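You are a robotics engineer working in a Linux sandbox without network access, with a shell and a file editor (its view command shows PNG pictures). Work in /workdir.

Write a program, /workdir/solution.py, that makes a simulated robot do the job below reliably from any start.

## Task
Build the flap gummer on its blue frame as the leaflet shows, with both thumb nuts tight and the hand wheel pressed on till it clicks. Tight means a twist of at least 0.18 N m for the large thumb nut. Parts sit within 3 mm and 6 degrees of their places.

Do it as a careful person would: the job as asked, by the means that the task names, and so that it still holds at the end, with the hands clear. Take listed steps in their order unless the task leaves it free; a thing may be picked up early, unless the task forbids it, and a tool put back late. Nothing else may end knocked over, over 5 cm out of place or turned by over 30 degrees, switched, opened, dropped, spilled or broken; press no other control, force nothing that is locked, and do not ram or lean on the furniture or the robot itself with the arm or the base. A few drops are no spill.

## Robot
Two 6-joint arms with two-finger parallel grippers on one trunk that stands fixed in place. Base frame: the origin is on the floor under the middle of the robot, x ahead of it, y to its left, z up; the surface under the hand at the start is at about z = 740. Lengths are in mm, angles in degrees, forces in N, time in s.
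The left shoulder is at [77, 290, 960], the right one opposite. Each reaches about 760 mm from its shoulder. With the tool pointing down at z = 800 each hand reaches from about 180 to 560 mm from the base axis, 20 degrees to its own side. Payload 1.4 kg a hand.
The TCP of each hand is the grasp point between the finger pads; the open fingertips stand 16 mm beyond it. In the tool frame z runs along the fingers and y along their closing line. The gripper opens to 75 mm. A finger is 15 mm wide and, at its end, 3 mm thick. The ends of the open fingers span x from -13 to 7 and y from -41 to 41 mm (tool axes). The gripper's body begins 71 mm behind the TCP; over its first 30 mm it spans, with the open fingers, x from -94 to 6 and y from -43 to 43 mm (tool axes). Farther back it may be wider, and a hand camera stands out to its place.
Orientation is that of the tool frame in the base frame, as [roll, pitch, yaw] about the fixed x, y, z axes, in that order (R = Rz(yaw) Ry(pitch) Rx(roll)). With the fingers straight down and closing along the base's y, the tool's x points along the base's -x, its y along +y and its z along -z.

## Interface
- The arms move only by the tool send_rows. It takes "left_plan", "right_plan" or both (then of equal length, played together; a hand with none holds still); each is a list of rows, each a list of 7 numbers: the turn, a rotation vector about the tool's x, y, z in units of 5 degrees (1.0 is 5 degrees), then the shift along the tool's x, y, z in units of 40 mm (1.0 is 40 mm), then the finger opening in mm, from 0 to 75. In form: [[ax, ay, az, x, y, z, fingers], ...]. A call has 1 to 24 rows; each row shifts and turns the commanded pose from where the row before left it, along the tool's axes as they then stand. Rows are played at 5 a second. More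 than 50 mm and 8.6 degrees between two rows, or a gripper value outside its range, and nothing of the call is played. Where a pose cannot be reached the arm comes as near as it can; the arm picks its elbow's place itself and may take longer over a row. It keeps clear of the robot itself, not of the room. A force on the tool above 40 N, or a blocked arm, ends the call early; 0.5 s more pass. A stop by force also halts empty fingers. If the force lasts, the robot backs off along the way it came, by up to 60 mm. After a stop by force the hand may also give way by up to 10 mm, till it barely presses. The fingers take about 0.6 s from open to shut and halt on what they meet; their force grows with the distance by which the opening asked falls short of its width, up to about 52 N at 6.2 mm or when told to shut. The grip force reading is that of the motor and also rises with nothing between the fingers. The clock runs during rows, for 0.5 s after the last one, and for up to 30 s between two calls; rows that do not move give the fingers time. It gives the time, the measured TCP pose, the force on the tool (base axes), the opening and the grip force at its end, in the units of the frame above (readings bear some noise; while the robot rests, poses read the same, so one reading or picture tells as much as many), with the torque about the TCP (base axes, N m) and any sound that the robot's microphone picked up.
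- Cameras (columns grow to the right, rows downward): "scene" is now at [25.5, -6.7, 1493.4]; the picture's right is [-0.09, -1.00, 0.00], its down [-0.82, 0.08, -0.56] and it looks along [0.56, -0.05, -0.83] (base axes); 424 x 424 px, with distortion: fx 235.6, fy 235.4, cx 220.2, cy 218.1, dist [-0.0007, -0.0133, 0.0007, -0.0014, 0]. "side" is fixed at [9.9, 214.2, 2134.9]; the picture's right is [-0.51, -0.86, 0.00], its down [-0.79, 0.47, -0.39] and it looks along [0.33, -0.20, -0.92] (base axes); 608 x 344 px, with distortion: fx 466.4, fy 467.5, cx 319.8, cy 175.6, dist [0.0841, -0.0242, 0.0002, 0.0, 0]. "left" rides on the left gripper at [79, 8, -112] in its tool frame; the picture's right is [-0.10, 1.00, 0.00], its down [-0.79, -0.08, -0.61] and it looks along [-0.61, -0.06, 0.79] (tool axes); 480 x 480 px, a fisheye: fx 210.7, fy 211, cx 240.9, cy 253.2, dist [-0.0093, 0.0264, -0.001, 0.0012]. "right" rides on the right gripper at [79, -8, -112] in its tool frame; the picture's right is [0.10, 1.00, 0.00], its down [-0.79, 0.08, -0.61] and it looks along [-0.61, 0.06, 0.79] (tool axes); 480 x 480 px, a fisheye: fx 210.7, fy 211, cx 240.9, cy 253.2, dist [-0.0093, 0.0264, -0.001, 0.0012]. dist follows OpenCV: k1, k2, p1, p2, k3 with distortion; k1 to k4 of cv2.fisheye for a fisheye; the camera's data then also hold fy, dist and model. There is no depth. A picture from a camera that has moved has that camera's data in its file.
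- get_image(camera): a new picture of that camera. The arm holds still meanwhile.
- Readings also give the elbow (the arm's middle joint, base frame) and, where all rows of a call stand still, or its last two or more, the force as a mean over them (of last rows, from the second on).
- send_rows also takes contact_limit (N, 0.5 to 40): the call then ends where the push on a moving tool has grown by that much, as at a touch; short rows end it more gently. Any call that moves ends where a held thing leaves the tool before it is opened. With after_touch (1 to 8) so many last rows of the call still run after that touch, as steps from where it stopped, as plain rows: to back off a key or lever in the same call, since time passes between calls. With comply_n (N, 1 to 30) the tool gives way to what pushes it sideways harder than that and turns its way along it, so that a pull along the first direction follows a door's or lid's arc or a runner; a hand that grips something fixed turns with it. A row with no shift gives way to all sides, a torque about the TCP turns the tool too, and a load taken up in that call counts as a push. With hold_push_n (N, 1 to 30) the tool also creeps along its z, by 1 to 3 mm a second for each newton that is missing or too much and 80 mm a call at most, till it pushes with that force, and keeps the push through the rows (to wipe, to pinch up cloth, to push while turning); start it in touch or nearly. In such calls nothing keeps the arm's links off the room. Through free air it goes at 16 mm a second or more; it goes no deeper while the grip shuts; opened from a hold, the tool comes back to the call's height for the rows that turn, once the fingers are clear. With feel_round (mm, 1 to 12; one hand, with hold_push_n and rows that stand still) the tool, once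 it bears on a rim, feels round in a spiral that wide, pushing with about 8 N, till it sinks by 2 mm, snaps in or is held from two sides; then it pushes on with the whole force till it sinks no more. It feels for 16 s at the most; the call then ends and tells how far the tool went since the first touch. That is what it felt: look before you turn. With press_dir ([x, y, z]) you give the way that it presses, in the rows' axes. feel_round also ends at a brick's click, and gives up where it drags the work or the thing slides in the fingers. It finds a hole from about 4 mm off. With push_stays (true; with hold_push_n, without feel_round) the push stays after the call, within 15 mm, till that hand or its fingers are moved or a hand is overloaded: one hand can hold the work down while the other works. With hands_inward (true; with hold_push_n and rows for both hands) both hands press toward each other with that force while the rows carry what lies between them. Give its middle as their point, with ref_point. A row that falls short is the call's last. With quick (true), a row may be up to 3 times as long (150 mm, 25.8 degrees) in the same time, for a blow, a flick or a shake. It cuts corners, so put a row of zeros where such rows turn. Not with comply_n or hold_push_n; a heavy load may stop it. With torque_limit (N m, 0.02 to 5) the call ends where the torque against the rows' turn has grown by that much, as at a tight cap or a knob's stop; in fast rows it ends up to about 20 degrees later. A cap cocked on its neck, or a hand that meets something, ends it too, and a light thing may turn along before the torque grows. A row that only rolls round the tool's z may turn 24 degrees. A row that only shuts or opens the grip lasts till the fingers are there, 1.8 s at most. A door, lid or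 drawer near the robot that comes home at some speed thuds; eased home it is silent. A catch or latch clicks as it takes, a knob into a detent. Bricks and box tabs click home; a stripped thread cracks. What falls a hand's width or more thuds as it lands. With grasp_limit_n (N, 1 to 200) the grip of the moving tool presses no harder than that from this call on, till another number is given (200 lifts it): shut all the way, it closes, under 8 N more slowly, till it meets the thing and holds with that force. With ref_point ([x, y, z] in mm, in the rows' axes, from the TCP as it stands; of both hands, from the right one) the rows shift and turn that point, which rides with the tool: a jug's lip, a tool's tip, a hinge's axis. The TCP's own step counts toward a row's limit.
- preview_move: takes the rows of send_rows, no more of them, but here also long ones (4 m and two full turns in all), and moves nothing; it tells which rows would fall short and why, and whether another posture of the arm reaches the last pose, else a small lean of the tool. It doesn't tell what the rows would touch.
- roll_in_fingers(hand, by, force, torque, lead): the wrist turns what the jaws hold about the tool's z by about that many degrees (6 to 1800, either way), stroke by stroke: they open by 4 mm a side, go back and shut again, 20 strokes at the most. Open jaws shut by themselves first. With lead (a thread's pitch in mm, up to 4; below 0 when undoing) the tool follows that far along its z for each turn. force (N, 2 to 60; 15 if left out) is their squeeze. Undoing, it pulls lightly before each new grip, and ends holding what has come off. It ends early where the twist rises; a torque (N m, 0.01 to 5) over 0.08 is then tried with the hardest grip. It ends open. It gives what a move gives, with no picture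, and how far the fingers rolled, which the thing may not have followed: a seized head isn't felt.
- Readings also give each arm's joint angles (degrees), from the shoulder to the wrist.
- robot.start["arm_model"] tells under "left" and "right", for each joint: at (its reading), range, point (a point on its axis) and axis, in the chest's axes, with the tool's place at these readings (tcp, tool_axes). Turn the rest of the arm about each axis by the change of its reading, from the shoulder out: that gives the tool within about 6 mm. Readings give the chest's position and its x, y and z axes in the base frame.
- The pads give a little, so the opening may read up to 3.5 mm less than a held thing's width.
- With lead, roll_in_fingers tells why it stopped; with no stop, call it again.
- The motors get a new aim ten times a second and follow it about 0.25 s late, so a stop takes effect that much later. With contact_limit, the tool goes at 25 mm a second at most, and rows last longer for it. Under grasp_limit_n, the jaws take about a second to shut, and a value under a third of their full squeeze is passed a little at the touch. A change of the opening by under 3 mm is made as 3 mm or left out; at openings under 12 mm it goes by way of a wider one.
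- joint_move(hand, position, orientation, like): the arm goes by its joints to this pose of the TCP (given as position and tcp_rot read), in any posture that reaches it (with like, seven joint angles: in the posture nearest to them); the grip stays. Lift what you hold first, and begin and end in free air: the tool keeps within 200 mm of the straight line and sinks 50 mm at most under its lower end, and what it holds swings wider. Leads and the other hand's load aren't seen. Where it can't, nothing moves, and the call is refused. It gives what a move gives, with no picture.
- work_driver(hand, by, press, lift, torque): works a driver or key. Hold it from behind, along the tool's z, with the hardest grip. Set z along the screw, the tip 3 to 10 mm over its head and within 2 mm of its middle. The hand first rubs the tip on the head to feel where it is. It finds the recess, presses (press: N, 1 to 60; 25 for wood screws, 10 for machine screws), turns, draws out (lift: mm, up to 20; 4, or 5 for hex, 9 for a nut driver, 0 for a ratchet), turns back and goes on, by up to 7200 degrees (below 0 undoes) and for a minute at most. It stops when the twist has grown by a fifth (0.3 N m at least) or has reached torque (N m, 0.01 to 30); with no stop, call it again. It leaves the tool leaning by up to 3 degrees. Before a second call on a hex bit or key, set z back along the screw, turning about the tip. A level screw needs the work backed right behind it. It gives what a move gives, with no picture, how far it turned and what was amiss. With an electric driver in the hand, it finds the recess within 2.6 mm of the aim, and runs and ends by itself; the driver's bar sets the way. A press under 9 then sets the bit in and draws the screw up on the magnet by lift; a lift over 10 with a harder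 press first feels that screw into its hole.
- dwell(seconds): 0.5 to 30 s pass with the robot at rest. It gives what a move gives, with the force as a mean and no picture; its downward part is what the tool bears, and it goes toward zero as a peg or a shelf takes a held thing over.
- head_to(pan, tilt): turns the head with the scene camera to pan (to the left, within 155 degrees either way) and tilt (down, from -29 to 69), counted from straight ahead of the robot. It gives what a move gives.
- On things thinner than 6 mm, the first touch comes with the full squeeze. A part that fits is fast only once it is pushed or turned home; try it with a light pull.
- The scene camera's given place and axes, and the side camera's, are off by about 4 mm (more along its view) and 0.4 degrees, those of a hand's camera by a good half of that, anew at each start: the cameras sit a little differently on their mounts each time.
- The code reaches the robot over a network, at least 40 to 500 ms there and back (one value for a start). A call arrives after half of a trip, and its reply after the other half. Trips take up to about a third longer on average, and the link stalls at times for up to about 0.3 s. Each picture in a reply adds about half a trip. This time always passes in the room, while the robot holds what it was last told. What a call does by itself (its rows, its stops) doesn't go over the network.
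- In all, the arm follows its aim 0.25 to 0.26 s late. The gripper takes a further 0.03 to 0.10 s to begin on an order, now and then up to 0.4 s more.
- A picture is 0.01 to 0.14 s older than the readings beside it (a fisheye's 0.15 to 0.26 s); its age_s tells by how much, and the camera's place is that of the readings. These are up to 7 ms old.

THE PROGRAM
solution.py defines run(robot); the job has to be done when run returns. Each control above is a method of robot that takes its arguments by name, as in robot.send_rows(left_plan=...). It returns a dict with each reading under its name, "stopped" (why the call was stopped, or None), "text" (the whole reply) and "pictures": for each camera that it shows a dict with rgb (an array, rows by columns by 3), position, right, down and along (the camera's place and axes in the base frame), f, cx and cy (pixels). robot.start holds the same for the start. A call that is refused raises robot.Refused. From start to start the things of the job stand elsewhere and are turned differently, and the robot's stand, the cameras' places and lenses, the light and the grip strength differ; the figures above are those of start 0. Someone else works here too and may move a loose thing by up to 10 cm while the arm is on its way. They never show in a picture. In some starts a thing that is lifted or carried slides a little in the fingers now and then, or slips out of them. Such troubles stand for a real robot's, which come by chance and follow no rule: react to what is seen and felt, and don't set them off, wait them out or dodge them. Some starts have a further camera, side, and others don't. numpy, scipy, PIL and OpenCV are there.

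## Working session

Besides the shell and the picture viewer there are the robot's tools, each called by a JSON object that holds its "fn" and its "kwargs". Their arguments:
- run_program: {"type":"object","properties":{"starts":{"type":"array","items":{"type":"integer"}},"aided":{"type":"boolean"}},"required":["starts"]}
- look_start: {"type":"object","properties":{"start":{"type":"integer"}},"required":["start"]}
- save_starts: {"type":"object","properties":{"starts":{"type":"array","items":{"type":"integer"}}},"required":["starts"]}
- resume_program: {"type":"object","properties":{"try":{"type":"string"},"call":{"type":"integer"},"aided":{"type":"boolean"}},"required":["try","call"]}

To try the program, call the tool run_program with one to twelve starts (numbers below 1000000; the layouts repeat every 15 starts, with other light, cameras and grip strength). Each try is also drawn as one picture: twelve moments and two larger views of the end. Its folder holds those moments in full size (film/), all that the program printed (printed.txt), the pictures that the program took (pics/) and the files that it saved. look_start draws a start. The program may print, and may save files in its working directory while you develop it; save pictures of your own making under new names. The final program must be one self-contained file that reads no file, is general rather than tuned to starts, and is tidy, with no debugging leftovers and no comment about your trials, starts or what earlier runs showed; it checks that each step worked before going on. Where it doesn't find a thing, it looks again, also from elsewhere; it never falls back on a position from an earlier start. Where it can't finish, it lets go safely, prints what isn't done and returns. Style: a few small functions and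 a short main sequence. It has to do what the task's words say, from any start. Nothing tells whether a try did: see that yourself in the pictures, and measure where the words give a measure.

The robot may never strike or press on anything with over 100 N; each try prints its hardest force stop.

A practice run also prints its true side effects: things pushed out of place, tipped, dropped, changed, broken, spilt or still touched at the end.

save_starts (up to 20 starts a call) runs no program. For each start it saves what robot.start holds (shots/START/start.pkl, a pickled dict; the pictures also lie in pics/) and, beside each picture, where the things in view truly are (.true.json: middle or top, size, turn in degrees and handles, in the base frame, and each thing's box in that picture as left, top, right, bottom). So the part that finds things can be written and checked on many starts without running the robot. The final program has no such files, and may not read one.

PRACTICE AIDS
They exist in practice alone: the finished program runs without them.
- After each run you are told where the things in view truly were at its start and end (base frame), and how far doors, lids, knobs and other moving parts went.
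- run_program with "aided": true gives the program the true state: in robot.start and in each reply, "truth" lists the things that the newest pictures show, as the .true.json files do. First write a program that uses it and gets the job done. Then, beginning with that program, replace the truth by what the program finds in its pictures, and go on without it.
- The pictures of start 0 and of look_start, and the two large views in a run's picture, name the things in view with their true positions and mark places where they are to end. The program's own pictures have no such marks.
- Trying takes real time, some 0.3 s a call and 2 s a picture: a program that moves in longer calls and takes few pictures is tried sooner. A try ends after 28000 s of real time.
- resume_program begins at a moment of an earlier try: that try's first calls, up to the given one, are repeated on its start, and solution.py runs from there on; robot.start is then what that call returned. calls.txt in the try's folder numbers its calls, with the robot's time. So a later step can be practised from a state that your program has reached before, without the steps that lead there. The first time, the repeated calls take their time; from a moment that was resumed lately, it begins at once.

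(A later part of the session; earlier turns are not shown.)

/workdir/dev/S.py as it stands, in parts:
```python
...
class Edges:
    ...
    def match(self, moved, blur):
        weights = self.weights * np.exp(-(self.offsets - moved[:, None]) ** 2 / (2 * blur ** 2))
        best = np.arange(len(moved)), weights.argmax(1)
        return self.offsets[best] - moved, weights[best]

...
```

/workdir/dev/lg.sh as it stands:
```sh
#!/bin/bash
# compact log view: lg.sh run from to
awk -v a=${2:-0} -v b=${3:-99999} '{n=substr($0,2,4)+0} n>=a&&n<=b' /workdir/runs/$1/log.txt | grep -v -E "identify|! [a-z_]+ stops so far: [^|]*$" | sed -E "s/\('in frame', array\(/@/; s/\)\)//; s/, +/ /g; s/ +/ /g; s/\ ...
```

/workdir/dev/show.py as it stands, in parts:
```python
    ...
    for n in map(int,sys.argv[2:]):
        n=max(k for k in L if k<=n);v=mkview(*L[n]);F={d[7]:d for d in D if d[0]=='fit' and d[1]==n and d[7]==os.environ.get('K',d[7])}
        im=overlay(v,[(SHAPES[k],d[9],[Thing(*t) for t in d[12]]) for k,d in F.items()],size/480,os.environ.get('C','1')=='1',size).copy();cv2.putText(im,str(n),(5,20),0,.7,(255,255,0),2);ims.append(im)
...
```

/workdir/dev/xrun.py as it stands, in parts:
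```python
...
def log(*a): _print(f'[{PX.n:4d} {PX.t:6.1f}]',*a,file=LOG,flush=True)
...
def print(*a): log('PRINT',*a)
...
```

View /tmp/o.png

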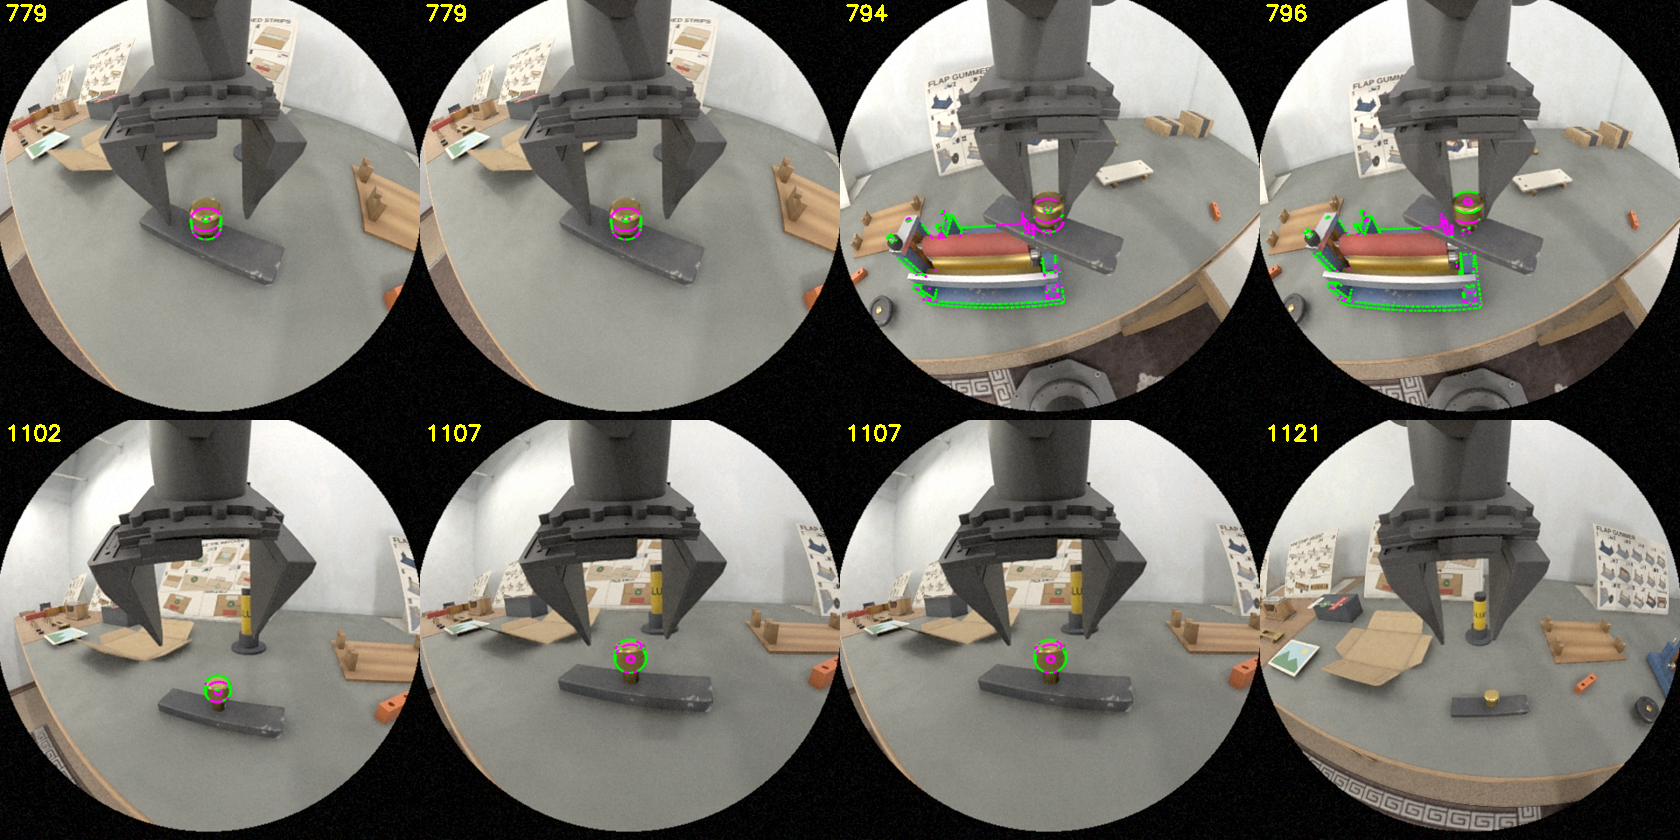

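```bash
cd /workdir && cat src/e_finding.py; grep -E "identify nut|survey" runs/023_start46/log.txt | cut -c1-100 | awk '$NF>0.25' | head -30
```

```text
# ---------------------------------------------------------------- finding things

LYING = np.array([1.5, 1.5, 10, 10, 10, 5])
CELL = 2.0


class TopView:
    """A view laid flat on the bench, as if seen from straight above."""

    def __init__(self, view, size=460):
        self.view, self.eye, self.size = view, view.pose[:3, 3], size
        ahead = view.pose[:3, :3] @ [0, -.35, .94]
        middle = self.eye[:2] + 200 * ahead[:2]
        steps = (np.arange(size) - size / 2) * CELL
        self.steps = np.float32(middle[:, None] + steps)
        pixels = view.project(carry(inv(view.pose).astype(np.float32), self.grid))
        rgb, self.seen = view.sample(pixels), view.inside(pixels) & ~view.hidden(pixels)
        around = cv2.medianBlur((rgb.mean(-1) * 100).clip(0, 255).astype(np.uint8), 81).astype(np.float32) / 100
        self.tint = np.float16(tint(rgb / around.clip(.6, 1.5)[..., None]))
        slope = ((cv2.Sobel(rgb, -1, 1, 0) + 1j * cv2.Sobel(rgb, -1, 0, 1)) ** 2).sum(-1) / (rgb.mean(-1) + .3) ** 2
        slope *= self.seen / (np.abs(slope) + 1)
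        self.slope = cv2.GaussianBlur(slope.real, (0, 0), .8) + 1j * cv2.GaussianBlur(slope.imag, (0, 0), .8)
        self.seen &= norm(self.grid - self.eye) < 560
        self.plain = self.seen & (np.abs(self.slope) < .08) & (np.abs(tint(rgb)) < [.2, .08, .55]).all(-1)
        self.busy = self.seen & (cv2.blur(np.abs(self.slope), (25, 25)) > .03)

    @property
    def grid(self):
        return np.dstack(np.broadcast_arrays(self.steps[0], self.steps[1][:, None], np.float32(BENCH)))

    def at(self, chart, places):
        return cv2.remap(np.uint8(chart), np.float32(places - self.steps[:, 0]) / CELL, None, cv2.INTER_NEAREST)

    def shows(self, place, radius):
        """Whether most of the bench around a place is in this view."""
        return self.at(self.seen, place[:2] + radius * np.array([[(0, 0), (.7, 0), (-.7, 0), (0, .7), (0, -.7)]])).sum() > 3

    def candidates(self, kind, most, bench=None):
        """Likely poses of a kind of thing, with scores for its colour and outline."""
        _, rest, level, colour, symmetry = KINDS[kind][:5]
        shape, wanted = SHAPES[kind], np.array(COLOURS[colour], np.float32)
        scale = (self.eye[2] - BENCH) / (self.eye[2] - BENCH - rest - level)
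        off = ((self.tint - wanted) / np.float32([.15 + .3 * abs(wanted[0]), .2, .6]))[..., np.isfinite(wanted)]
        alike = self.seen * np.exp(-(off ** 2).sum(-1) / 2)
        level_points = np.abs(shape.points[:, 2] - level) < (16 if kind == "block" else .5)
        rim = np.flatnonzero(level_points & (np.abs(shape.tangents[:, 2]) < .1))
        rim = rim[np.linspace(0, len(rim) - 1, 40).astype(int)]
        body = np.vstack([solid.corners for solid in shape.solids if solid.colour == list(COLOURS).index(colour)])
        area = body.min(0) + np.ptp(body, axis=0) * np.mgrid[.2:.8:4j, .2:.8:3j, 0:1].reshape(3, -1).T
        possible = self.busy & (cv2.dilate(alike, np.ones((int(shape.radius / 6) + 1,) * 2)) > .5)
        spots = np.flatnonzero(possible & (bench.at(bench.top, self.grid) if bench else True))[::1 + int(shape.radius / 35)].astype(np.int32)
        yaws = np.arange(0, symmetry or 1, 30 if kind in ("frame", "block") else 400 / shape.radius)
        scores = np.zeros((len(yaws), len(spots)), np.float32)
        for score, rotation in zip(scores, about("z", yaws)):
            on_rim, on_area = (np.int32(np.round(points @ rotation.T * scale / CELL) @ [1, self.size, 0])[:, None] + spots
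                               for points in (shape.points[rim], area))
            due = -np.conj(shape.tangents[rim] @ rotation.T @ [1, 1j, 0]).astype(np.complex64) ** 2
            outline = (due @ self.slope.take(on_rim, mode="clip")).real / len(rim)
            score += (outline + (colour != "steel") * .3) * alike.take(on_area, mode="clip").mean(0)
        places = self.eye + (self.grid.reshape(-1, 3)[spots] - self.eye) / scale - level * UP
        best, found = scores.max(0), []
        while len(found) < most and (best > .17).any():
            i = best.argmax()
            found.append((pose(about("z", yaws[scores[:, i].argmax()]), places[i]), best[i]))
            best = best * (norm(places - places[i]) > max(25, shape.radius / 2))
        return found


def in_axes(where, spread):
    """A spread of turns and shifts along the base's axes, in the axes of a pose."""
    return np.sqrt(np.square(spread, dtype=float).reshape(2, 3) @ where[:3, :3] ** 2).ravel()


def examine(view, kind, guess, reach=8, others=(), spread=LYING, yaws=None):
    """The best fit of a thing near a guess whose turn is uncertain."""
    shape = SHAPES[kind]
    middle = shift(*carry(guess, shape.middle)[0])
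    yaws = yaws or range(0, KINDS[kind].period or 1, 15 if kind in ("frame", "block") else 180)
    try:
        slid = sorted((slide(view, shape, middle @ pose(about("z", yaw)) @ inv(middle) @ guess, reach, others) for yaw in yaws),
                      key=lambda item: -item[1])
        blurs = (4, 3, 1.5, .8) if shape.radius > 60 else (2, 1.2, .8)
        return max((refine(view, shape, where, in_axes(where, spread), others, blurs) for where, _ in slid[:2]),
                   key=lambda fit: fit.share)
    except Trouble:
        return Fit(view, guess, 0, None)


def agreeing(kind, fits, within):
    """The mean share of those fits that agree with each other, and the good ones among them."""
    if not fits:
        return 0, []
    off = np.array([[difference(a.pose, alike(kind, b.pose, a.pose)) for b in fits] for a in fits])
    agree, shares = (norm(off[..., 3:]) < within) & (norm(off[..., :3]) < 15), np.array([fit.share for fit in fits])
    shares = shares * agree[(agree @ shares ** 4).argmax()]
    return shares.sum() / (len(fits) + .5), [fits[i] for i in np.argsort(-shares) if shares[i] > .7 * shares.max()]


def frame_fits(views, others=()):
    """Fits of the frame in all the views that show it, even if the cameras' places are still rough."""
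    tops, rough = [TopView(view) for view in views], np.array([5, 5, 10, 25, 25, 20])
    fits = [examine(top.view, "frame", guess, 40, others, rough) for top in tops for guess, _ in top.candidates("frame", 2)]
    best = max(fits, key=lambda fit: fit.share, default=None)
    if best is None or best.share < .3:
        raise Trouble("the frame is not to be seen")
    guess = levelled("frame", best.pose)
    fits += [examine(top.view, "frame", guess, 50, others, rough, (-7, 0, 7)) for top in tops if top.shows(guess[:3, 3], 60)]
    return agreeing("frame", list({fit.view: fit for fit in sorted(fits, key=lambda fit: fit.share)}.values()), 60)[1]


def nearest_views(tops, place, radius):
    return [top.view for top in sorted(tops, key=lambda top: norm(top.eye - place)) if top.shows(place, radius)]


def confirm(tops, kind, guess, others=(), most=4, yaws=None):
    """Fits a thing in the nearest views that show its place."""
    radius = SHAPES[kind].radius
    views = nearest_views(tops, guess[:3, 3], radius)[:most]
    return agreeing(kind, [examine(view, kind, guess, 9 + radius / 6, others, yaws=yaws) for view in views], 20)


def identify(tops, kind, place, others, ways):
    """Tries a thing in these stances, and turned all ways, at a place where something shows. Gives a sighting."""
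    radius = SHAPES[kind].radius
    turns = [range(0, 360 if way[2, 2] < .9 else KINDS[kind].period or 1, int(np.clip(600 / radius, 7, 20))) for way in ways]
    fits = [examine(view, kind, on_bench(*place[:2], 0) @ way, 14 + radius / 5, others, yaws=yaws)
            for view in nearest_views(tops, place, radius)[:2] for way, yaws in zip(ways, turns)]
    tried = [confirm(tops, kind, levelled(kind, fit.pose), others, 3, [0])
             for fit in sorted(fits, key=lambda fit: -fit.share)[:3] if fit.share > .2]
    share, fits = max(tried, key=lambda item: item[0], default=(0, []))
    return share, kind, fits


def sightings(tops, bench, kinds, others=()):
    """Things of these kinds in the top views, each as its support, its kind and its fits."""
    found = []
    for kind in kinds:
        count, groups = KINDS[kind].count, []
        rest = sorted((item for top in tops for item in top.candidates(kind, count + 1, bench)), key=lambda item: -item[1])
        while rest:
            same = norm(np.array([(guess - rest[0][0])[:2, 3] for guess, _ in rest])) < 15 + SHAPES[kind].radius * .4
            group, rest = (list(itertools.compress(rest, which)) for which in (same, ~same))
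            groups.append((sum(score for _, score in group[:3]), group[0][0]))
        groups = [(score, guess) for score, guess in groups if "roller" in kind or bench.around(Thing(kind, guess).corners, far=40) > .3]
        for score, guess in sorted(groups, key=lambda item: -item[0])[:count + 3]:
            share, fits = confirm(tops, kind, guess, others)
            found.append((share * score ** .5, kind, fits))
    return found


class Bench:
    """A map of the bench: what lies behind its front edge, and where its top shows bare."""
    STEP, SIZE = 4, 500

    def __init__(self, tops, frame):
        self.places = np.float32((np.mgrid[:self.SIZE, :self.SIZE][::-1].transpose(1, 2, 0) - self.SIZE / 2) * self.STEP)
        seen, plain = self.votes(tops)
        hull = ConvexHull(self.places[self.joined(plain > .55 * seen, frame)])
        lengths = norm(np.diff(hull.points[hull.simplices], axis=1))[:, 0]
        front = hull.equations[(lengths * hull.equations[:, 2].clip(-1, 1)).argmax()]
        self.top = self.places @ front[:2] + front[2] < 0
        self.bare, self.strange = self.top & (plain > .3 * seen), self.top

    def joined(self, chart, frame):
        """The part of a chart that hangs together with the frame's place."""
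        labels = cv2.connectedComponents(cv2.erode(np.uint8(chart), np.ones((3, 3))) | self.covered([frame.corners], 50))[1]
        return labels == self.at(labels, frame.place)

    def votes(self, tops, things=()):
        """For each cell, in how many views it shows beside these things, and in how many it looks plain."""
        seen = plain = 0
        for top in tops:
            rays = [thing.corners - top.eye for thing in things]
            free = 1 - self.covered([top.eye + ray * (BENCH - top.eye[2]) / np.minimum(ray[:, 2:], -40) for ray in rays], 8)
            seen, plain = seen + free * top.at(top.seen, self.places), plain + free * top.at(top.plain, self.places)
        return seen, plain

    def spots(self, tops, things):
        """The places of small things in these views which the known things do not explain."""
        seen, plain = self.votes(tops, things)
        strange = cv2.morphologyEx(np.uint8(self.top & (plain < .45 * seen)), cv2.MORPH_OPEN, np.ones((4, 4)))
        _, _, sizes, middles = cv2.connectedComponentsWithStats(strange)
        places = [np.r_[(middle - self.SIZE / 2) * self.STEP, BENCH] for size, middle in zip(sizes, middles) if size[4] < 1200]
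        return [place for place in places if self.around(place[None], 44, 68) > .3]

    def cells(self, places):
        return np.int32(places[..., :2] / self.STEP + self.SIZE / 2 + .5).clip(0, self.SIZE - 1)

    def at(self, chart, places):
        return chart[tuple(np.moveaxis(self.cells(places), -1, 0)[::-1])]

    def covered(self, corners, margin=0):
        """The cells under each of these sets of points."""
        chart = np.zeros((self.SIZE, self.SIZE), np.uint8)
        for points in corners:
            cv2.fillConvexPoly(chart, cv2.convexHull(self.cells(points)), 1)
        return cv2.dilate(chart, cv2.getStructuringElement(cv2.MORPH_ELLIPSE, (margin // self.STEP * 2 + 1,) * 2))

    def around(self, corners, near=16, far=28):
        """How much of the top is bare around these points."""
        return self.bare[self.covered([corners], far) > self.covered([corners], near)].mean()

    def account_for(self, tops, things):
        """What the known things cover or hide counts as bare."""
        seen, plain = self.votes(tops, things)
        bare = (plain > .3 * seen) | self.covered([thing.corners for thing in things], 16) | (seen == 0) & (norm(self.places) < 750)
        self.bare = self.top & self.joined(cv2.morphologyEx(bare, cv2.MORPH_CLOSE, np.ones((4, 4))), things[0])
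        self.strange = cv2.dilate(cv2.erode(np.uint8(self.top > self.bare), np.ones((8, 8))), np.ones((20, 20)))

    def room(self, corners, edge=True):
        """For each cell, how far it is from strange things, from these sets of points and from the bench's edge."""
        free = self.bare if edge else self.bare | cv2.dilate(np.uint8(~self.top), np.ones((7, 7)))
        return cv2.distanceTransform(np.uint8(free > self.covered(corners)), cv2.DIST_L2, 5) * self.STEP


def align_camera(hand, views):
    """Corrects the camera's place on the gripper by how the fingers show in its pictures."""
    fingers = Shape(*finger(-1, hand.gap, colour="black")[:2], *finger(1, hand.gap, colour="black")[:2])
    fits = [refine(view, fingers, hand.tool_at(view.joints), [.2, .2, .2, 3, 3, 3], None, (4, 3, 2, 1, .8)) for view in views]
    best = sorted(fits, key=lambda fit: -fit.share)[:5]
    hand.mount = shift(*-np.median([(hand.mount @ fit.in_camera)[:3, 3] for fit in best], 0)) @ hand.mount


def calibrate(hands, seen):
    """Finds the joints' zero errors, and the things' poses, with which all the fits of each thing agree."""
    things = [thing for thing, _ in seen]
    index, fits = zip(*[(i, fit) for i, (_, fits) in enumerate(seen) for fit in fits])
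    views = list({id(fit.view): fit.view for fit in fits}.values())
    start, in_camera = np.array([thing.pose for thing in things]), np.array([fit.in_camera for fit in fits])
    for where, i, fit in zip(in_camera, index, fits):
        where[:] = inv(fit.view.pose) @ alike(things[i].kind, fit.pose, start[i])
    floor = np.diag(np.square([.4, .4, .4, 1.5, 1.5, 1.5]))
    weights = np.array([np.linalg.cholesky(inv(inv(fit.certainty / 4 + 1e-4 * np.eye(6)) + floor)).T for fit in fits])
    weights[[KINDS[things[i].kind].period == 0 for i in index], :, 2] = 0

    def errors(values):
        for hand, offsets in zip(hands, values[:12].reshape(2, 6)):
            hand.offsets = offsets
        moves = values[12:].reshape(-1, 3)
        poses = pose(about("z", moves[:, 2]) @ start[:, :3, :3], start[:, :3, 3] + moves * [1, 1, 0])
        for thing, where in zip(things, poses):
            thing.put(where)
        cameras = {id(view): view.pose for view in views}
        off = difference(np.array([cameras[id(fit.view)] for fit in fits]) @ in_camera, poses[list(index)])
        return np.r_[np.einsum("ijk,ik->ij", weights, off).ravel(), values[:12] / np.tile([.7, 1, 1, 2, 2, 2], 2), values[12:] / 50]

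    values = np.r_[hands[0].offsets, hands[1].offsets, np.zeros(3 * len(things))]
    errors(least_squares(errors, values, loss="soft_l1", x_scale="jac", max_nfev=15).x)


def overlap(a, b):
    """Whether the middle of one thing lies within the outline of the other, or nearly."""
    return any((np.abs(carry(inv(p.pose) @ q.pose, q.shape.middle)[0] - p.shape.middle)
                < p.shape.high - p.shape.middle + 12).all() for p, q in ((a, b), (b, a)))


def newcomer(things, kind, fits):
    """The thing that these fits show, if one of its kind is missing and its place is not taken."""
    if fits and missing(things, kind):
        new = Thing(kind, levelled(kind, fits[0].pose))
        return None if any(overlap(new, thing) for thing in things if thing.kind in KINDS) else new


def add_things(things, found, least):
    """Adds the likeliest of the sightings; gives the new things with their fits."""
    added = []
    for support, kind, fits in sorted(found, key=lambda item: -item[0]):
        if support > least and (new := newcomer(things, kind, fits)):
            things.append(new)
            added.append((new, fits))
    return added


def missing(things, kind):
    return sum(thing.kind == kind for thing in things) < KINDS[kind].count


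def add_furniture(tops, things):
    """Adds the rest under the feed table, and the rack, on which the brass roller lies beside the red one."""
    kinds, added = {thing.kind: thing.pose for thing in things if not thing.on}, []
    if "table" in kinds and "rest" not in kinds:
        things.append(Thing("rest", kinds["table"] @ shift(z=-KINDS["table"].rest)))
    if "red roller" in kinds and missing(things, "brass roller"):
        racks = [Thing("rack", kinds["red roller"] @ shift(0, s * 40, -KINDS["red roller"].rest)) for s in BOTH]
        tried = [confirm(tops, "brass roller", kinds["red roller"] @ shift(0, s * 80), [*things, rack])
                 for s, rack in zip(BOTH, racks)]
        (share, fits), rack = max(zip(tried, racks), key=lambda item: item[0][0])
        added = add_things(things, [(share, "brass roller", fits)], .15)
        things += [rack] if added and "rack" not in kinds else []
    return added
[ 927 1713.3] identify nut [421. 519.] 0.41 
[ 927 1713.3] identify nut [398. 515.] 0.41 
[ 927 1713.3] identify nut [570. 512.] 0.38 
[ 927 1713.3] identify nut [604. 545.] 0.41 
[ 927 1713.3] identify nut [550. 538.] 0.37 
[ 945 1741.9] identify nut [421. 511.] 0.40 
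[ 945 1741.9] identify nut [393. 514.] 0.40 
[1121 2126.0] identify nut [426. 520.] 0.35 
[1121 2126.0] identify nut [578. 510.] 0.32 
[1121 2126.0] identify nut [550. 540.] 0.34 
```

```bash
cd /workdir && cat > dev/shares.py <<'EOF'
import re,sys,glob,collections
R=collections.defaultdict(dict)
for f in sorted(sum((glob.glob(f'/workdir/runs/{p}_*/log.txt') for p in sys.argv[1:]),[])):
    s=f.split('/')[-2]
    for l in open(f):
        m=re.match(r'\[ *(\d+) +[\d.]+\] +fit (\w+(?: roller)?) ([\d.]+) moved .* z (-?[\d.]+)',l)
        if m and m[2]!='frame':
            k=(s[:3]+'_'+s[9:],int(m[1]));R[m[2]][k]=max(R[m[2]].get(k,(0,0)),(float(m[3]),float(m[4])))
for k,d in R.items():
    v=sorted((x,kk) for kk,x in d.items())
    print(k,len(v),'median',v[len(v)//2][0][0],' '.join(f'{x[0]:.2f}/z{x[1]:.0f}@{kk[0]}:{kk[1]}' for x,kk in v if x[0]<.53)[:900])
EOF
./py dev/shares.py 023 021; grep -h "survey" runs/023_*/log.txt | cut -c1-70
```

```text
cap 64 median 0.7 
block 181 median 0.68 0.30/z-0@023_48:543 0.34/z-0@023_48:525 0.51/z-0@023_48:523
brass roller 30 median 0.46 0.35/z18@021_52:316 0.37/z18@021_52:318 0.37/z24@023_57:406 0.39/z25@023_48:434 0.40/z24@023_50:322 0.40/z24@023_57:408 0.40/z25@023_55:352 0.41/z24@023_55:354 0.42/z24@023_48:432 0.43/z24@021_18:292 0.44/z22@023_46:431 0.44/z25@023_56:371 0.44/z26@023_45:294 0.45/z23@023_46:429 0.45/z25@023_51:360 0.46/z24@021_18:290 0.46/z24@021_53:245 0.46/z25@023_58:636 0.46/z25@023_58:513 0.47/z20@023_64:379 0.47/z24@023_50:324 0.47/z25@023_45:292 0.47/z25@023_58:638 0.47/z25@023_51:362 0.47/z25@023_56:369 0.48/z24@021_53:243 0.49/z19@023_64:377 0.50/z24@023_58:511 0.50/z25@023_58:534 0.51/z24@023_58:532
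wheel 33 median 0.73 0.00/z0@023_46:280 0.01/z-1@023_46:278 0.52/z1@023_50:931
fence 20 median 0.82 0.25/z1@021_42:94
wiper 52 median 0.82 0.14/z0@023_45:320 0.43/z-5@023_51:416 0.51/z-4@023_51:414
trough 54 median 0.57 0.19/z0@021_49:229 0.23/z2@023_45:239 0.27/z-0@023_45:151 0.31/z-1@023_64:292 0.34/z-5@021_49:404 0.34/z-1@021_49:407 0.34/z3@021_49:227 0.45/z7@023_58:248 0.48/z-2@023_64:275 0.49/z1@021_49:103 0.50/z4@023_64:308 0.51/z-0@023_48:395 0.51/z0@023_57:362 0.52/z2@021_49:91 0.52/z2@023_64:310
buffer 95 median 0.81 0.00/z0@023_50:735 0.00/z0@023_50:748 0.00/z0@023_55:93 0.00/z0@023_55:95 0.06/z-0@021_59:298 0.16/z2@021_31:341 0.28/z0@021_31:222
nut 82 median 0.68 0.00/z1@023_45:954 0.00/z1@023_45:956 0.00/z2@023_58:1090 0.01/z-0@023_51:873 0.01/z4@023_58:1088 0.34/z-1@023_46:779 0.35/z-1@023_46:907 0.41/z21@023_46:1107 0.44/z-4@023_46:777 0.45/z5@023_46:930 0.45/z14@023_46:1102 0.46/z-1@023_46:905 0.46/z16@023_46:1105 0.50/z11@023_46:932 0.52/z-1@023_58:1105 0.52/z1@023_58:1126
table 20 median 0.84 0.38/z5@023_50:1023 0.38/z18@021_84:264 0.45/z18@021_84:115 0.46/z17@021_84:110 0.50/z16@021_84:113
red roller 20 median 0.6 
[  87  175.9] survey 21 missing [] offsets [ 0.6  0.  -0.7  2.  -0.2 -
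[  84  160.7] survey 21 missing [] offsets [ 0.4 -0.  -0.1  1.6 -0.  -
[1197 2247.9] survey 21 missing [] offsets [ 0.7  0.4 -0.7  1.9 -0.1 -
[ 111  216.0] survey 21 missing [] offsets [ 1.8 -0.2  0.4  2.5 -1.9 -
[ 323  635.5] survey 21 missing [] offsets [ 1.8  0.  -0.4  3.  -1.9 -
[ 105  226.7] survey 21 missing [] offsets [-0.8 -0.3 -0.3 -0.4 -0.2 -
[  84  162.7] survey 21 missing [] offsets [ 1.1 -0.5  0.6  2.7 -0.  -
[  87  203.4] survey 21 missing [] offsets [ 1.5 -0.1  0.   2.2  1.1 -
[ 128  246.0] survey 20 missing ['block'] offsets [-0.5 -0.1 -0.3  1.7
[ 551 1014.2] survey 21 missing [] offsets [-0.5 -0.2  0.2  0.9  1.7  
[  87  208.2] survey 21 missing [] offsets [-0.1 -0.5 -0.  -0.9  0.1  
[  84  177.3] survey 21 missing [] offsets [-1.5 -0.4 -0.4 -2.1  0.1  
[ 243  488.8] survey 21 missing [] offsets [-1.5 -0.4 -0.6 -2.3  0.   
[  88  224.3] survey 21 missing [] offsets [-2.1  0.2  0.2 -0.3  2.  -
```

```bash
cd /workdir && N=34 W=130 dev/lg.sh 023_start45 996 1040; C=1 K=nut G=4 S=400 ./py dev/show.py 023_start45 1003 1005 1012 1022; cp /tmp/o.png /tmp/o1.png;  C=0 G=4 S=400 ./py dev/show.py 023_start45 1003 1005 1012 1022; ./py -c "
import cv2,numpy as np
a,b=cv2.imread('/tmp/o1.png'),cv2.imread('/tmp/o.png');w=max(a.shape[1],b.shape[1]);cv2.imwrite('/tmp/o.png',np.vstack([np.pad(x,((0,0),(0,w-x.shape[1]),(0,0))) for x in (a,b)]))"
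```

```text
996 dip 13.7 went 4.2 F [-2.9 -1.5 3.4]
996 along sight 0.1
997 grip 0/200 -> 24.7 51.9 z 20.2 F [1.2 -0.2 -0.2]
998 pick True 
1001 fit nut 0.63 moved [-0.1 1.1 0 0.1 0.1 -0] @[-0.1 -1.5 0 90.7 35 166.5] 
1001 fit frame 0.51 moved [0.1 0.6 0 0.3 1.6 -0.8] z 3.2 
1003 lower off [0 0 -0.1 -0.2 0.1 0.6] 
1004 fit nut 0.68 moved [-0.2 0.9 0 -0.2 0.1 -0] @[0.1 -0.9 0.1 90 35.2 143.4] 
1004 fit frame 0.52 moved [-0.1 0.3 -0.2 -0.1 0.1 -0.5] z 2.6 
1006 settle 2 calls left [-0.2 -0.3 -1.5 0.5 0.1 0]
1007 fit nut 0.69 moved [0 0.8 0 0 0 -0] @[0.5 -0.8 1.5 90.5 36 143.5] 
1007 fit frame 0.51 moved [0 -0.2 -0.1 0 0 -0.1] z 2.5 
1009 settle 2 calls left [0 -0.3 -1.5 0.1 0.2 -0]
1010 dip 18.5 went 7.9 F [-3.6 2.8 0.9]
1010 along sight 1.4
1011 lower off [0.1 0.1 0 -0.3 -0.3 0.6] 
1012 fit nut 0.67 moved [0 1 0 -0.1 0 -0] @[0.1 -1.1 0 89.8 35.8 143.4] 
1012 fit frame 0.52 moved [-0.2 0 0.1 -0.8 0 -0.1] z 2.4 
1013 settle 1 calls left [0.5 -0.6 -1.4 -0.1 -0.4 0]
1014 fit nut 0.70 moved [0 1 0 0 0.1 -0] @[0.5 -1.9 1.4 89.8 36.3 143.3] 
1014 fit frame 0.52 moved [0 0.2 0 -0.3 0 -0] z 2.4 
1019 settle 5 calls left [-0.2 0.4 -0.9 -0.1 -0.2 0]
1020 dip 18.0 went 1.4 F [-1.6 0.6 3.0]
1021 lower off [-0.1 -0.4 -0.2 0 -0.1 0.1] 
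1022 fit nut 0.69 moved [0.1 0.9 0 -0.1 -0.1 -0] @[-0.2 -0.5 0.2 90 35.5 143.9] 
1022 fit frame 0.52 moved [0.1 -0.3 0.2 0 -0.5 0.4] z 2.8 
1023 settle 1 calls left [-0.8 -0.7 0 -0.2 -0.2 0]
1024 dip 17.9 went 2.3 F [-2.9 1.7 2.2]
1025 lower off [0.1 0 -0.1 0.2 -2.3 -0.2] 
1026 fit nut 0.69 moved [0 0.5 0 0 0 -0] @[0.1 -0.5 0.1 90.2 37.6 144.1] 
1026 fit frame 0.51 moved [-0.1 -0.1 0 0 0.3 -0.2] z 2.6 
1028 settle 2 calls left [0.2 -1 0.5 -0.3 -0.4 0]
1029 dip 19.3 went 7.8 F [-2.5 2.3 2.1]
1029 along sight 0.5
```

View /tmp/o.png

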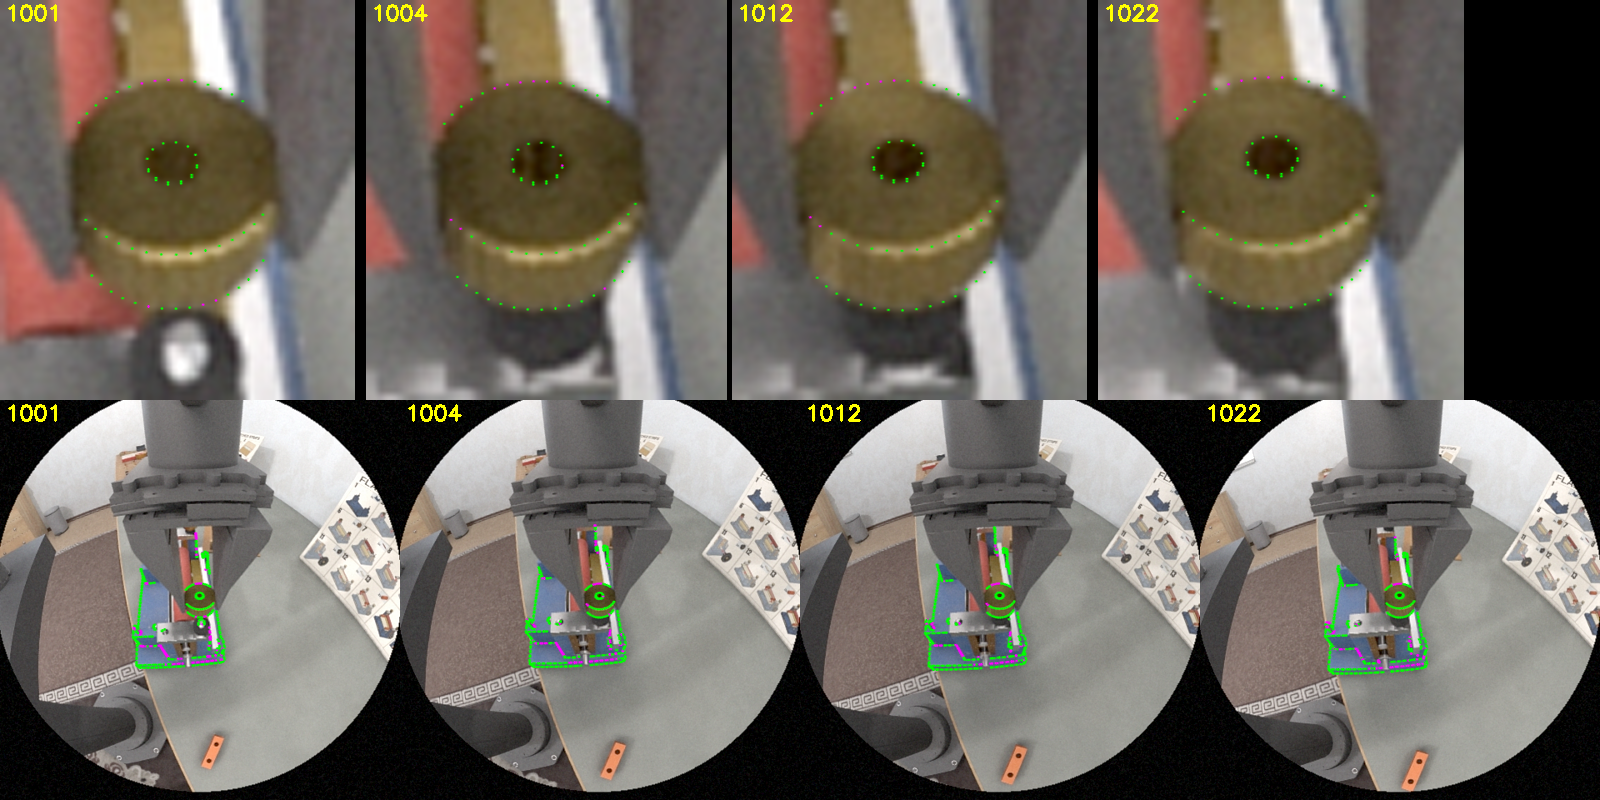

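```bash
cd /workdir && cat > dev/entries.py <<'EOF'
import re,sys,glob,collections
R=collections.defaultdict(list)
for f in sorted(glob.glob(f'/workdir/runs/{sys.argv[1]}_*/log.txt')):
    s=f.split('/')[-2][9:];seq=[];on=False;corr=0
    for l in open(f):
        n=int(l[1:5]);t=l[14:].strip()
        if t.startswith('pick True'): on=True;seq=[];corr=0;n0=n
        if m:=re.match(r'plan (\w+)',t): kind=m[1];on=False
        if m:=re.match(r'fit (\w+).*in frame',t): kind=m[1]
        if not on: continue
        if m:=re.match(r'dip ([-\d.]+) went ([-\d.]+)',t): seq.append('%.1f'%(float(m[1])-12-float(m[2])-corr))
        if m:=re.match(r'along sight ([-\d.]+)',t): corr+=float(m[1])
        if t.startswith('enter'): seq.append('X' if 'TROUBLE' in t else '|')
        if t.startswith(('mount','screw_on')): R[kind].append(f'{s}:{n0} '+' '.join(seq)+(' FAIL' if 'TROUBLE' in t else ''));on=False
for k,v in R.items():
    print('==',k)
    if k in ('block',): v=[x for x in v if len(x.split())>3]
    print('; '.join(v))
EOF
./py dev/entries.py 023
```

```text
Traceback (most recent call last):
  File "/workdir/dev/entries.py", line 6, in <module>
    n=int(l[1:5]);t=l[14:].strip()
ValueError: invalid literal for int() with base 10: ' Fil'
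```

```bash
cd /workdir && sed -i "s/        n=int(l\[1:5\]);t/        if l[0]!='[': continue\n        n=int(l[1:5]);t/" dev/entries.py && ./py dev/entries.py 023
```

```text
== block
56:444 0.6 -11.2 |; 57:340 -3.0 -7.4 |
== trough
45:258 -11.4 | -10.9 | -4.7 |; 46:385 -10.6 | -12.2 | -5.8 |; 48:398 -11.9 | -15.6 | -5.1 |; 50:287 -6.6 | -10.2 | -4.9 |; 51:312 -11.3 | -12.0 | -5.8 |; 55:313 -9.3 | -13.0 | -5.4 |; 56:336 -10.6 | -10.4 | -6.7 |; 57:367 -14.9 | -10.0 | -5.5 |; 58:430 -12.5 | -6.0 | X FAIL; 58:473 -13.5 | -11.1 | -4.8 |; 64:336 -13.1 | -13.3 | -6.7 |
== brass
45:298 -11.9 | -9.3 |; 46:437 -10.3 | -6.3 |; 48:440 -10.6 | -8.7 |; 50:330 -13.8 | -9.4 |; 51:367 -13.4 | -11.7 |; 55:358 -10.0 | -8.4 |; 56:374 -9.4 | -9.7 |; 57:413 -12.1 | -5.8 |; 58:517  FAIL; 58:537 -9.0 | 2.4 3.5 4.7 4.3 5.0 3.2 4.5 4.5 X FAIL; 58:643 -10.4 | -7.7 |; 64:382 -10.6 | -7.7 |
== wiper
45:337 -12.4 | -9.1 | -8.7 | -8.1 |; 46:475 -12.0 | -7.8 |; 48:473 -10.1 | -5.3 |; 50:360 -8.2 | -6.9 |; 51:419 -6.0 | -8.5 | -11.7 | -6.4 |; 55:396 -0.2 -0.8 2.8 6.2 6.1 5.2 4.1 8.1 X FAIL; 55:485 -11.5 | 9.3 8.8 8.2 8.1 7.3 7.5 7.6 7.8 X FAIL; 55:603 -3.1 -4.7 -10.3 | 11.2 18.1 X FAIL; 55:714 -11.3 | 7.6 -3.5 -3.3 -3.5 -3.3 -3.4 -2.9 -2.2 X FAIL; 55:876 -10.7 | 32.2 34.2 X FAIL; 55:983 -10.7 | -3.7 -2.4 0.4 -1.0 0.6 0.6 0.1 1.8 X FAIL; 56:411 -5.4 | -5.7 |; 57:449 -9.1 | -5.5 |; 58:680 -9.5 | -4.1 -5.1 |; 64:441 -11.8 | -10.0 |
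== red
45:484 -6.2 |; 46:568 -9.4 |; 48:614 -9.6 |; 50:477 -11.0 |; 51:558 -5.8 |; 55:1159 -5.9 |; 56:610 -14.8 |; 57:560 -11.7 |; 58:777 -10.4 |; 64:529 -11.3 |
== cap
45:562 -10.0 | -8.4 |; 45:624 2.3 -4.4 | -6.1 |; 46:597 -9.7 | -8.1 |; 46:664 -10.1 | -9.3 |; 48:649 -9.5 | -8.7 |; 48:699 3.0 -5.5 | -6.8 |; 50:508 1.4 -12.0 | -8.5 |; 50:546 -11.9 | -6.9 | -11.4 | -9.2 | -28.1 | -12.8 | -9.6 | -6.8 | FAIL; 50:674 -11.7 | -8.4 |; 51:586 1.9 -4.4 | -5.9 |; 51:626 -11.3 | -9.1 |; 56:638 0.4 -7.8 | -6.7 |; 56:704 -10.9 | -9.2 |; 57:592 -12.2 | -10.8 |; 57:633 -9.4 | -6.9 | -9.6 | -8.2 | -10.4 | -9.2 | -9.8 | -8.5 |; 58:803 5.6 5.6 4.9 3.8 5.4 5.0 5.9 -10.8 | -6.2 |; 58:884 -13.4 | -9.8 |; 64:566 1.8 -7.6 | -7.7 |; 64:605 1.4 -9.6 | -9.0 |
== buffer
45:683 -12.0 |; 45:734 1.1 X FAIL; 45:777 -7.2 |; 46:705 0.3 -0.4 -11.3 |; 46:756 -12.5 |; 48:750 -10.8 |; 48:775 1.5 -6.2 |; 50:714 -10.2 |; 50:772 1.7 -10.6 |; 51:656 -8.0 |; 51:683 -9.7 |; 56:737 1.2 0.4 1.1 2.2 1.0 1.6 1.5 2.7 X FAIL; 56:828 1.1 0.9 0.4 1.7 0.8 -9.0 |; 56:900 -14.5 |; 57:742 -9.8 |; 57:770 -8.7 |; 58:916 -12.0 |; 58:946 -8.2 |; 64:644 -11.4 |; 64:672 -9.3 |
== nut
45:826 2.5 3.0 -0.0 |; 45:998 -1.4 3.2 2.2 -1.9 -2.8 -1.9 1.9 2.6 X FAIL; 45:1101 -2.9 |; 46:790 13.1 13.3 12.7 12.3 12.9 13.8 13.3 13.4 X FAIL; 46:976 -2.5 |; 48:825 -3.3 |; 50:810 -2.5 |; 51:730 -2.9 |; 51:910 1.1 -3.6 |; 56:924 1.0 -2.1 |; 56:1122 -3.1 |; 57:798 -1.2 -2.5 2.4 -1.2 3.4 -0.4 4.6 -0.2 X FAIL; 58:976 0.7 -3.4 |; 64:704 -3.0 |; 64:820 1.5 -2.0 |
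== table
50:1042 0.4 -3.1 -8.9 |; 51:1132 -13.3 |
== fence
50:1102 0.5 -0.8 -1.5 -0.8 0.3 -0.4 0.5 -1.0 X FAIL; 51:1192 -10.7 |; 51:1222 -11.0 |
```

```bash
cd /workdir && N=300 W=150 dev/lg.sh 023_start56 726 888 | grep -E "plan|fit buffer.*@|dip|PRINT|along|fit frame|grip 0" | sed -E 's/fit buffer //; s/moved //; s/fit frame ([0-9.]+) .* z /   F\1 z/' | awk '/   F/{printf " %s %s",$2,$3;next}{printf "\n%s",$0}' | cut -c1-150 | head -64
```

```text
 F0.50 z1.7
726 plan buffer 14.1 r w18 t30 c0 [490 -281]>[437 42] q[57 46 -16 -41 -31 106] 
726 plan buffer 14.1 r w18 t30 c0 [346 -482]>[437 42] q[57 46 -16 -41 -31 106] 
734 dip 11.7 went 1.7 F [0.2 -0.2 4.9]
734 along sight 0.5
736 grip 0/11 -> 15.1 12.5 z 21.3 F [-0.3 0.6 -0.3]
741 0.24 [0.2 0 0 -2.5 -0.3 0] @[0 -0.2 0.3 -90.4 37.2 166.2] TRUE [-90.5 33.6] foot 164 tilt 1
741 0.22 [0.3 0 0 0.2 -0.5 0] @[0 -0.3 0.3 -90 39.4 166.2] TRUE [-90.5 33.6] foot 164 tilt 1
741 0.31 [0 0 0 0.3 0 -0] @[0.1 0 0.3 -92 29.6 166.2] TRUE [-90.5 33.6] foot 164 tilt 1
741 0.23 [0.1 0 0 -2.5 -0.3 0] @[0 -0.2 0.3 -90.3 37.2 166] TRUE [-90.5 33.6] foot 164 tilt 1
741 0.23 [0.1 0 0 -2.5 -0.3 0] @[0 -0.2 0.3 -90.3 37.2 166.4] TRUE [-90.5 33.6] foot 164 tilt 1
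741 0.17 [-0.1 0 0 -1.3 0.1 0] @[-0.4 0.2 0.3 -90.2 35.9 166.2] TRUE [-90.5 33.6] foot 164 tilt 1
741 0.37 [0.1 -0.1 0 -2.4 -0.4 0] @[0.4 -0.3 0.3 -90.4 37.1 166.2] TRUE [-90.5 33.6] foot 164 tilt 1 F0.54 z2.8
743 0.37 [0 0.2 0 -1 -0.2 -0] @[0.5 -0.2 0.2 -90.5 36.5 144.6] TRUE [-90.5 33.6] foot 144 tilt 1
743 0.39 [0.3 0 0 1 -0.6 -0] @[0.2 -0.4 0.2 -90 39.4 144.6] TRUE [-90.5 33.6] foot 144 tilt 1
743 0.40 [-0.2 0.2 0 2.4 0.4 0] @[0.6 -0.1 0.2 -92 28.2 144.5] TRUE [-90.5 33.6] foot 144 tilt 1
743 0.38 [0 0.2 0 -1.1 -0.2 -0] @[0.5 -0.2 0.2 -90.4 36.5 144.4] TRUE [-90.5 33.6] foot 144 tilt 1
743 0.38 [0 0.2 0 -1.1 -0.2 -0] @[0.5 -0.2 0.2 -90.4 36.5 144.8] TRUE [-90.5 33.6] foot 144 tilt 1
743 0.15 [-0.1 0 0 1.1 0.2 0] @[-0.1 0 0.2 -90.6 34.3 144.5] TRUE [-90.5 33.6] foot 144 tilt 1
743 0.36 [0 -0.1 0 -0.4 -0.1 -0] @[0.7 -0.3 0.2 -90.5 35.9 144.6] TRUE [-90.5 33.6] foot 144 tilt 1 F0.55 z4.0
748 0.20 [-0.1 0 0 1.9 0.3 0] @[0 0.5 0 -90.6 33.6 141.7] TRUE [-90.6 34.6] foot 142 tilt 0
748 0.34 [0.3 0 0 2.2 -0.7 -0] @[-0.1 0.1 0 -90.3 38.4 141.7] TRUE [-90.6 34.6] foot 142 tilt 0
748 0.27 [0 -0.3 0 -1.9 0.1 -0] @[-0.3 0.5 0 -91.1 32.4 141.7] TRUE [-90.6 34.6] foot 142 tilt 0
748 0.24 [0.1 0 0 1 -0.2 0] @[-0.1 0.4 0 -90.8 34.6 141.5] TRUE [-90.6 34.6] foot 142 tilt 0
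748 0.29 [0.1 -0.2 0 2.9 -0.2 -0] @[-0.2 0.4 0 -91.3 32.8 141.9] TRUE [-90.6 34.6] foot 142 tilt 0
748 0.21 [0.1 0.1 0 2.4 -0.1 -0] @[-0.5 0.5 0 -91.1 33.1 141.7] TRUE [-90.6 34.6] foot 142 tilt 0
748 0.30 [0.1 -0.1 0 2.7 -0.2 -0] @[0.3 0.2 0 -91.3 33 141.7] TRUE [-90.6 34.6] foot 142 tilt 0 F0.57 z3.5
751 dip 17.0 went 3.8 F [-1.7 -0.9 2.7]
751 along sight -1.2
753 0.45 [0 0 0 -0.3 0 0] @[0.2 0.5 0.1 -91.6 36.9 145.7] TRUE [-91.4 31.6] foot 147 tilt 1 F0.58 z3.1
755 0.53 [0.1 0 0 -0.6 -0.1 0] @[-0.1 1.4 -1.4 -91.2 36.5 144.9] TRUE [-91.2 29.6] foot 145 tilt 2 F0.55 z3.9
758 dip 19.2 went 8.0 F [-2.7 -4.2 1.9]
758 along sight 0.8
760 0.45 [0.3 0 0 0.7 -0.6 -0] @[0.1 -0.4 0 -91 34.9 144.3] TRUE [-89.2 29.7] foot 145 tilt 1 F0.55 z3.5
762 dip 19.2 went 6.5 F [-3.3 -5.0 1.4]
762 along sight -0.7
764 0.52 [-0.2 0 0 -1.2 0.5 0] @[0.1 0.7 0.4 -91.1 35.7 148.6] TRUE [-91.2 28.6] foot 149 tilt 1 F0.55 z3.2
767 0.47 [-0.3 0 0 1.1 0.5 0] @[1.3 1.9 -1.1 -91.9 36.5 150.7] TRUE [-91.4 31.6] foot 151 tilt 3 F0.57 z2.4
769 dip 27.5 went 14.4 F [-2.4 -3.8 0.9]
769 along sight -1.1
771 0.32 [-0.1 0 0 -0.2 0.1 -0] @[-0.4 -0.9 0 -88 34.3 140] TRUE [-89.1 27.7] foot 141 tilt 1
771 0.30 [0.1 0 0 3.5 -0.2 0] @[-0.4 -1 0 -87.9 35.6 140] TRUE [-89.1 27.7] foot 141 tilt 1
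771 0.29 [0 -0.1 0 0.9 0.1 -0] @[-0.5 -0.9 0 -89.5 28.4 140] TRUE [-89.1 27.7] foot 141 tilt 1
771 0.31 [0 0 0 -0.2 0.1 -0] @[-0.4 -0.9 0 -88 34.3 139.8] TRUE [-89.1 27.7] foot 141 tilt 1
771 0.32 [-0.1 0 0 -0.3 0.2 -0] @[-0.4 -0.9 0 -87.9 34.3 140.2] TRUE [-89.1 27.7] foot 141 tilt 1
771 0.32 [0 0 0 -0.9 0 0] @[-0.9 -0.8 0 -87.9 34.9 139.9] TRUE [-89.1 27.7] foot 141 tilt 1
771 0.31 [-0.1 0 0 -0.2 0.1 -0] @[0.1 -1 0 -87.9 34.4 140] TRUE [-89.1 27.7] foot 141 tilt 1 F0.54 z4.1
773 0.48 [0 0 0 0.1 0 0] @[1 -0.5 -0.2 -89.8 36.6 141.2] TRUE [-91.4 31.6] foot 143 tilt 1 F0.55 z3.7
777 dip 16.9 went 6.1 F [-1.1 -2.1 1.3]
777 along sight 1.2
779 0.46 [0 0 0 -0.3 0 -0] @[0.3 0 0.1 -91.3 36.4 144.8] TRUE [-92.3 30.5] foot 146 tilt 1 F0.57 z3.8
781 0.53 [0.2 0 0 -0.5 -0.3 -0] @[-0.1 0.6 -0.8 -92 35.6 143.3] TRUE [-92.2 29.5] foot 145 tilt 1 F0.54 z3.0
782 dip 20.0 went 7.4 F [-2.6 -4.1 0.4]
782 along sight -0.6
784 0.45 [0.3 0 0 0.4 -0.5 0] @[-0.3 -0.3 0 -90.6 34.2 143.8] TRUE [-90.2 28.6] foot 145 tilt 0 F0.56 z3.2
788 0.33 [0 0 0 -0.8 0 0] @[-0.7 0 -1 -89.1 34.1 142.5] TRUE [-89.1 27.7] foot 144 tilt 0
788 0.35 [0.1 0 0 3.8 -0.3 0] @[-0.7 -0.1 -1 -89.2 34.6 142.5] TRUE [-89.1 27.7] foot 144 tilt 0
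788 0.30 [-0.2 -0.1 0 1.3 0.4 0] @[-0.7 0.2 -1 -90.6 27.2 142.5] TRUE [-89.1 27.7] foot 144 tilt 0
788 0.33 [0 0 0 -0.8 0 0] @[-0.7 0 -1 -89.1 34.1 142.3] TRUE [-89.1 27.7] foot 144 tilt 0
788 0.35 [0 0 0 -0.7 0 0] @[-0.7 0 -1 -89 34 142.7] TRUE [-89.1 27.7] foot 144 tilt 0
788 0.36 [0 0 0 -0.7 0.1 0] @[-1.1 0.2 -1 -89 33.9 142.4] TRUE [-89.1 27.7] foot 144 tilt 0
788 0.40 [-0.2 0 0 0.4 0.5 -0] @[-0.1 0.1 -1 -88.9 32.9 142.5] TRUE [-89.1 27.7] foot 144 tilt 0 F0.57 z3.2
795 dip 19.4 went 7.5 F [-2.1 -1.7 2.0]
795 along sight 0.1
```

```bash
cd /workdir && sed -i "s/F={d\[7\]:d for d in D if d\[0\]=='fit' and d\[1\]==n and d\[7\]==os.environ.get('K',d\[7\])}/F={d[7]:d for d in sorted((d for d in D if d[0]=='fit' and d[1]==n and d[7]==os.environ.get('K',d[7])),key=lambda d:d[10])}/" dev/show.py && C=1 K=buffer G=4 S=400 ./py dev/show.py 023_start56 741 748 755 781 ; cp /tmp/o.png /tmp/o1.png; C=1 K=buffer G=4 S=400 ./py dev/show.py 023_start45 738 741 746 749;  cat > dev/stack.py <<'EOF'
import cv2,numpy as np
a,b=cv2.imread('/tmp/o1.png'),cv2.imread('/tmp/o.png');w=max(a.shape[1],b.shape[1]);cv2.imwrite('/tmp/o.png',np.vstack([np.pad(x,((0,0),(0,w-x.shape[1]),(0,0))) for x in (a,b)]))
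EOF
./py dev/stack.py;  N=300 W=150 dev/lg.sh 023_start45 730 752 | grep -E "plan|fit buffer.*@|dip|PRINT|along|grip 0" | sed -E 's/fit buffer //; s/moved //' | awk '!seen[$1]++ || /dip|along/'
```

```text
731 dip 17.3 went 8.2 F [-1.6 0.0 3.7]
731 along sight 0.1
733 grip 0/11 -> 15.6 10.7 z 20.7 F [0.3 -1.2 -0.4]
739 0.42 [-0.2 -0.2 0 1.3 0.4 -0] @[-0.2 0.4 0 89.4 34.4 166.7] TRUE [84 33.9] foot 163 tilt 0
741 0.36 [0 -0.2 0 -1 -0.1 -0] @[-0.5 -0.4 0.3 90.5 35.3 142.4] TRUE [87.9 38.2] foot 142 tilt 0
743 dip 18.5 went 5.4 F [-0.9 0.8 2.2]
743 along sight -1.2
745 0.40 [-0.2 0 0 1.3 0.4 -0] @[-0.7 -0.4 0.2 92.1 31.6 138.7] TRUE [90.1 37.8] foot 140 tilt 1
750 0.22 [0 0 0 -1.4 -0.1 0] @[0.6 0.5 -0.6 89.2 36.6 142.3] TRUE [86.8 42] foot 143 tilt 1
```

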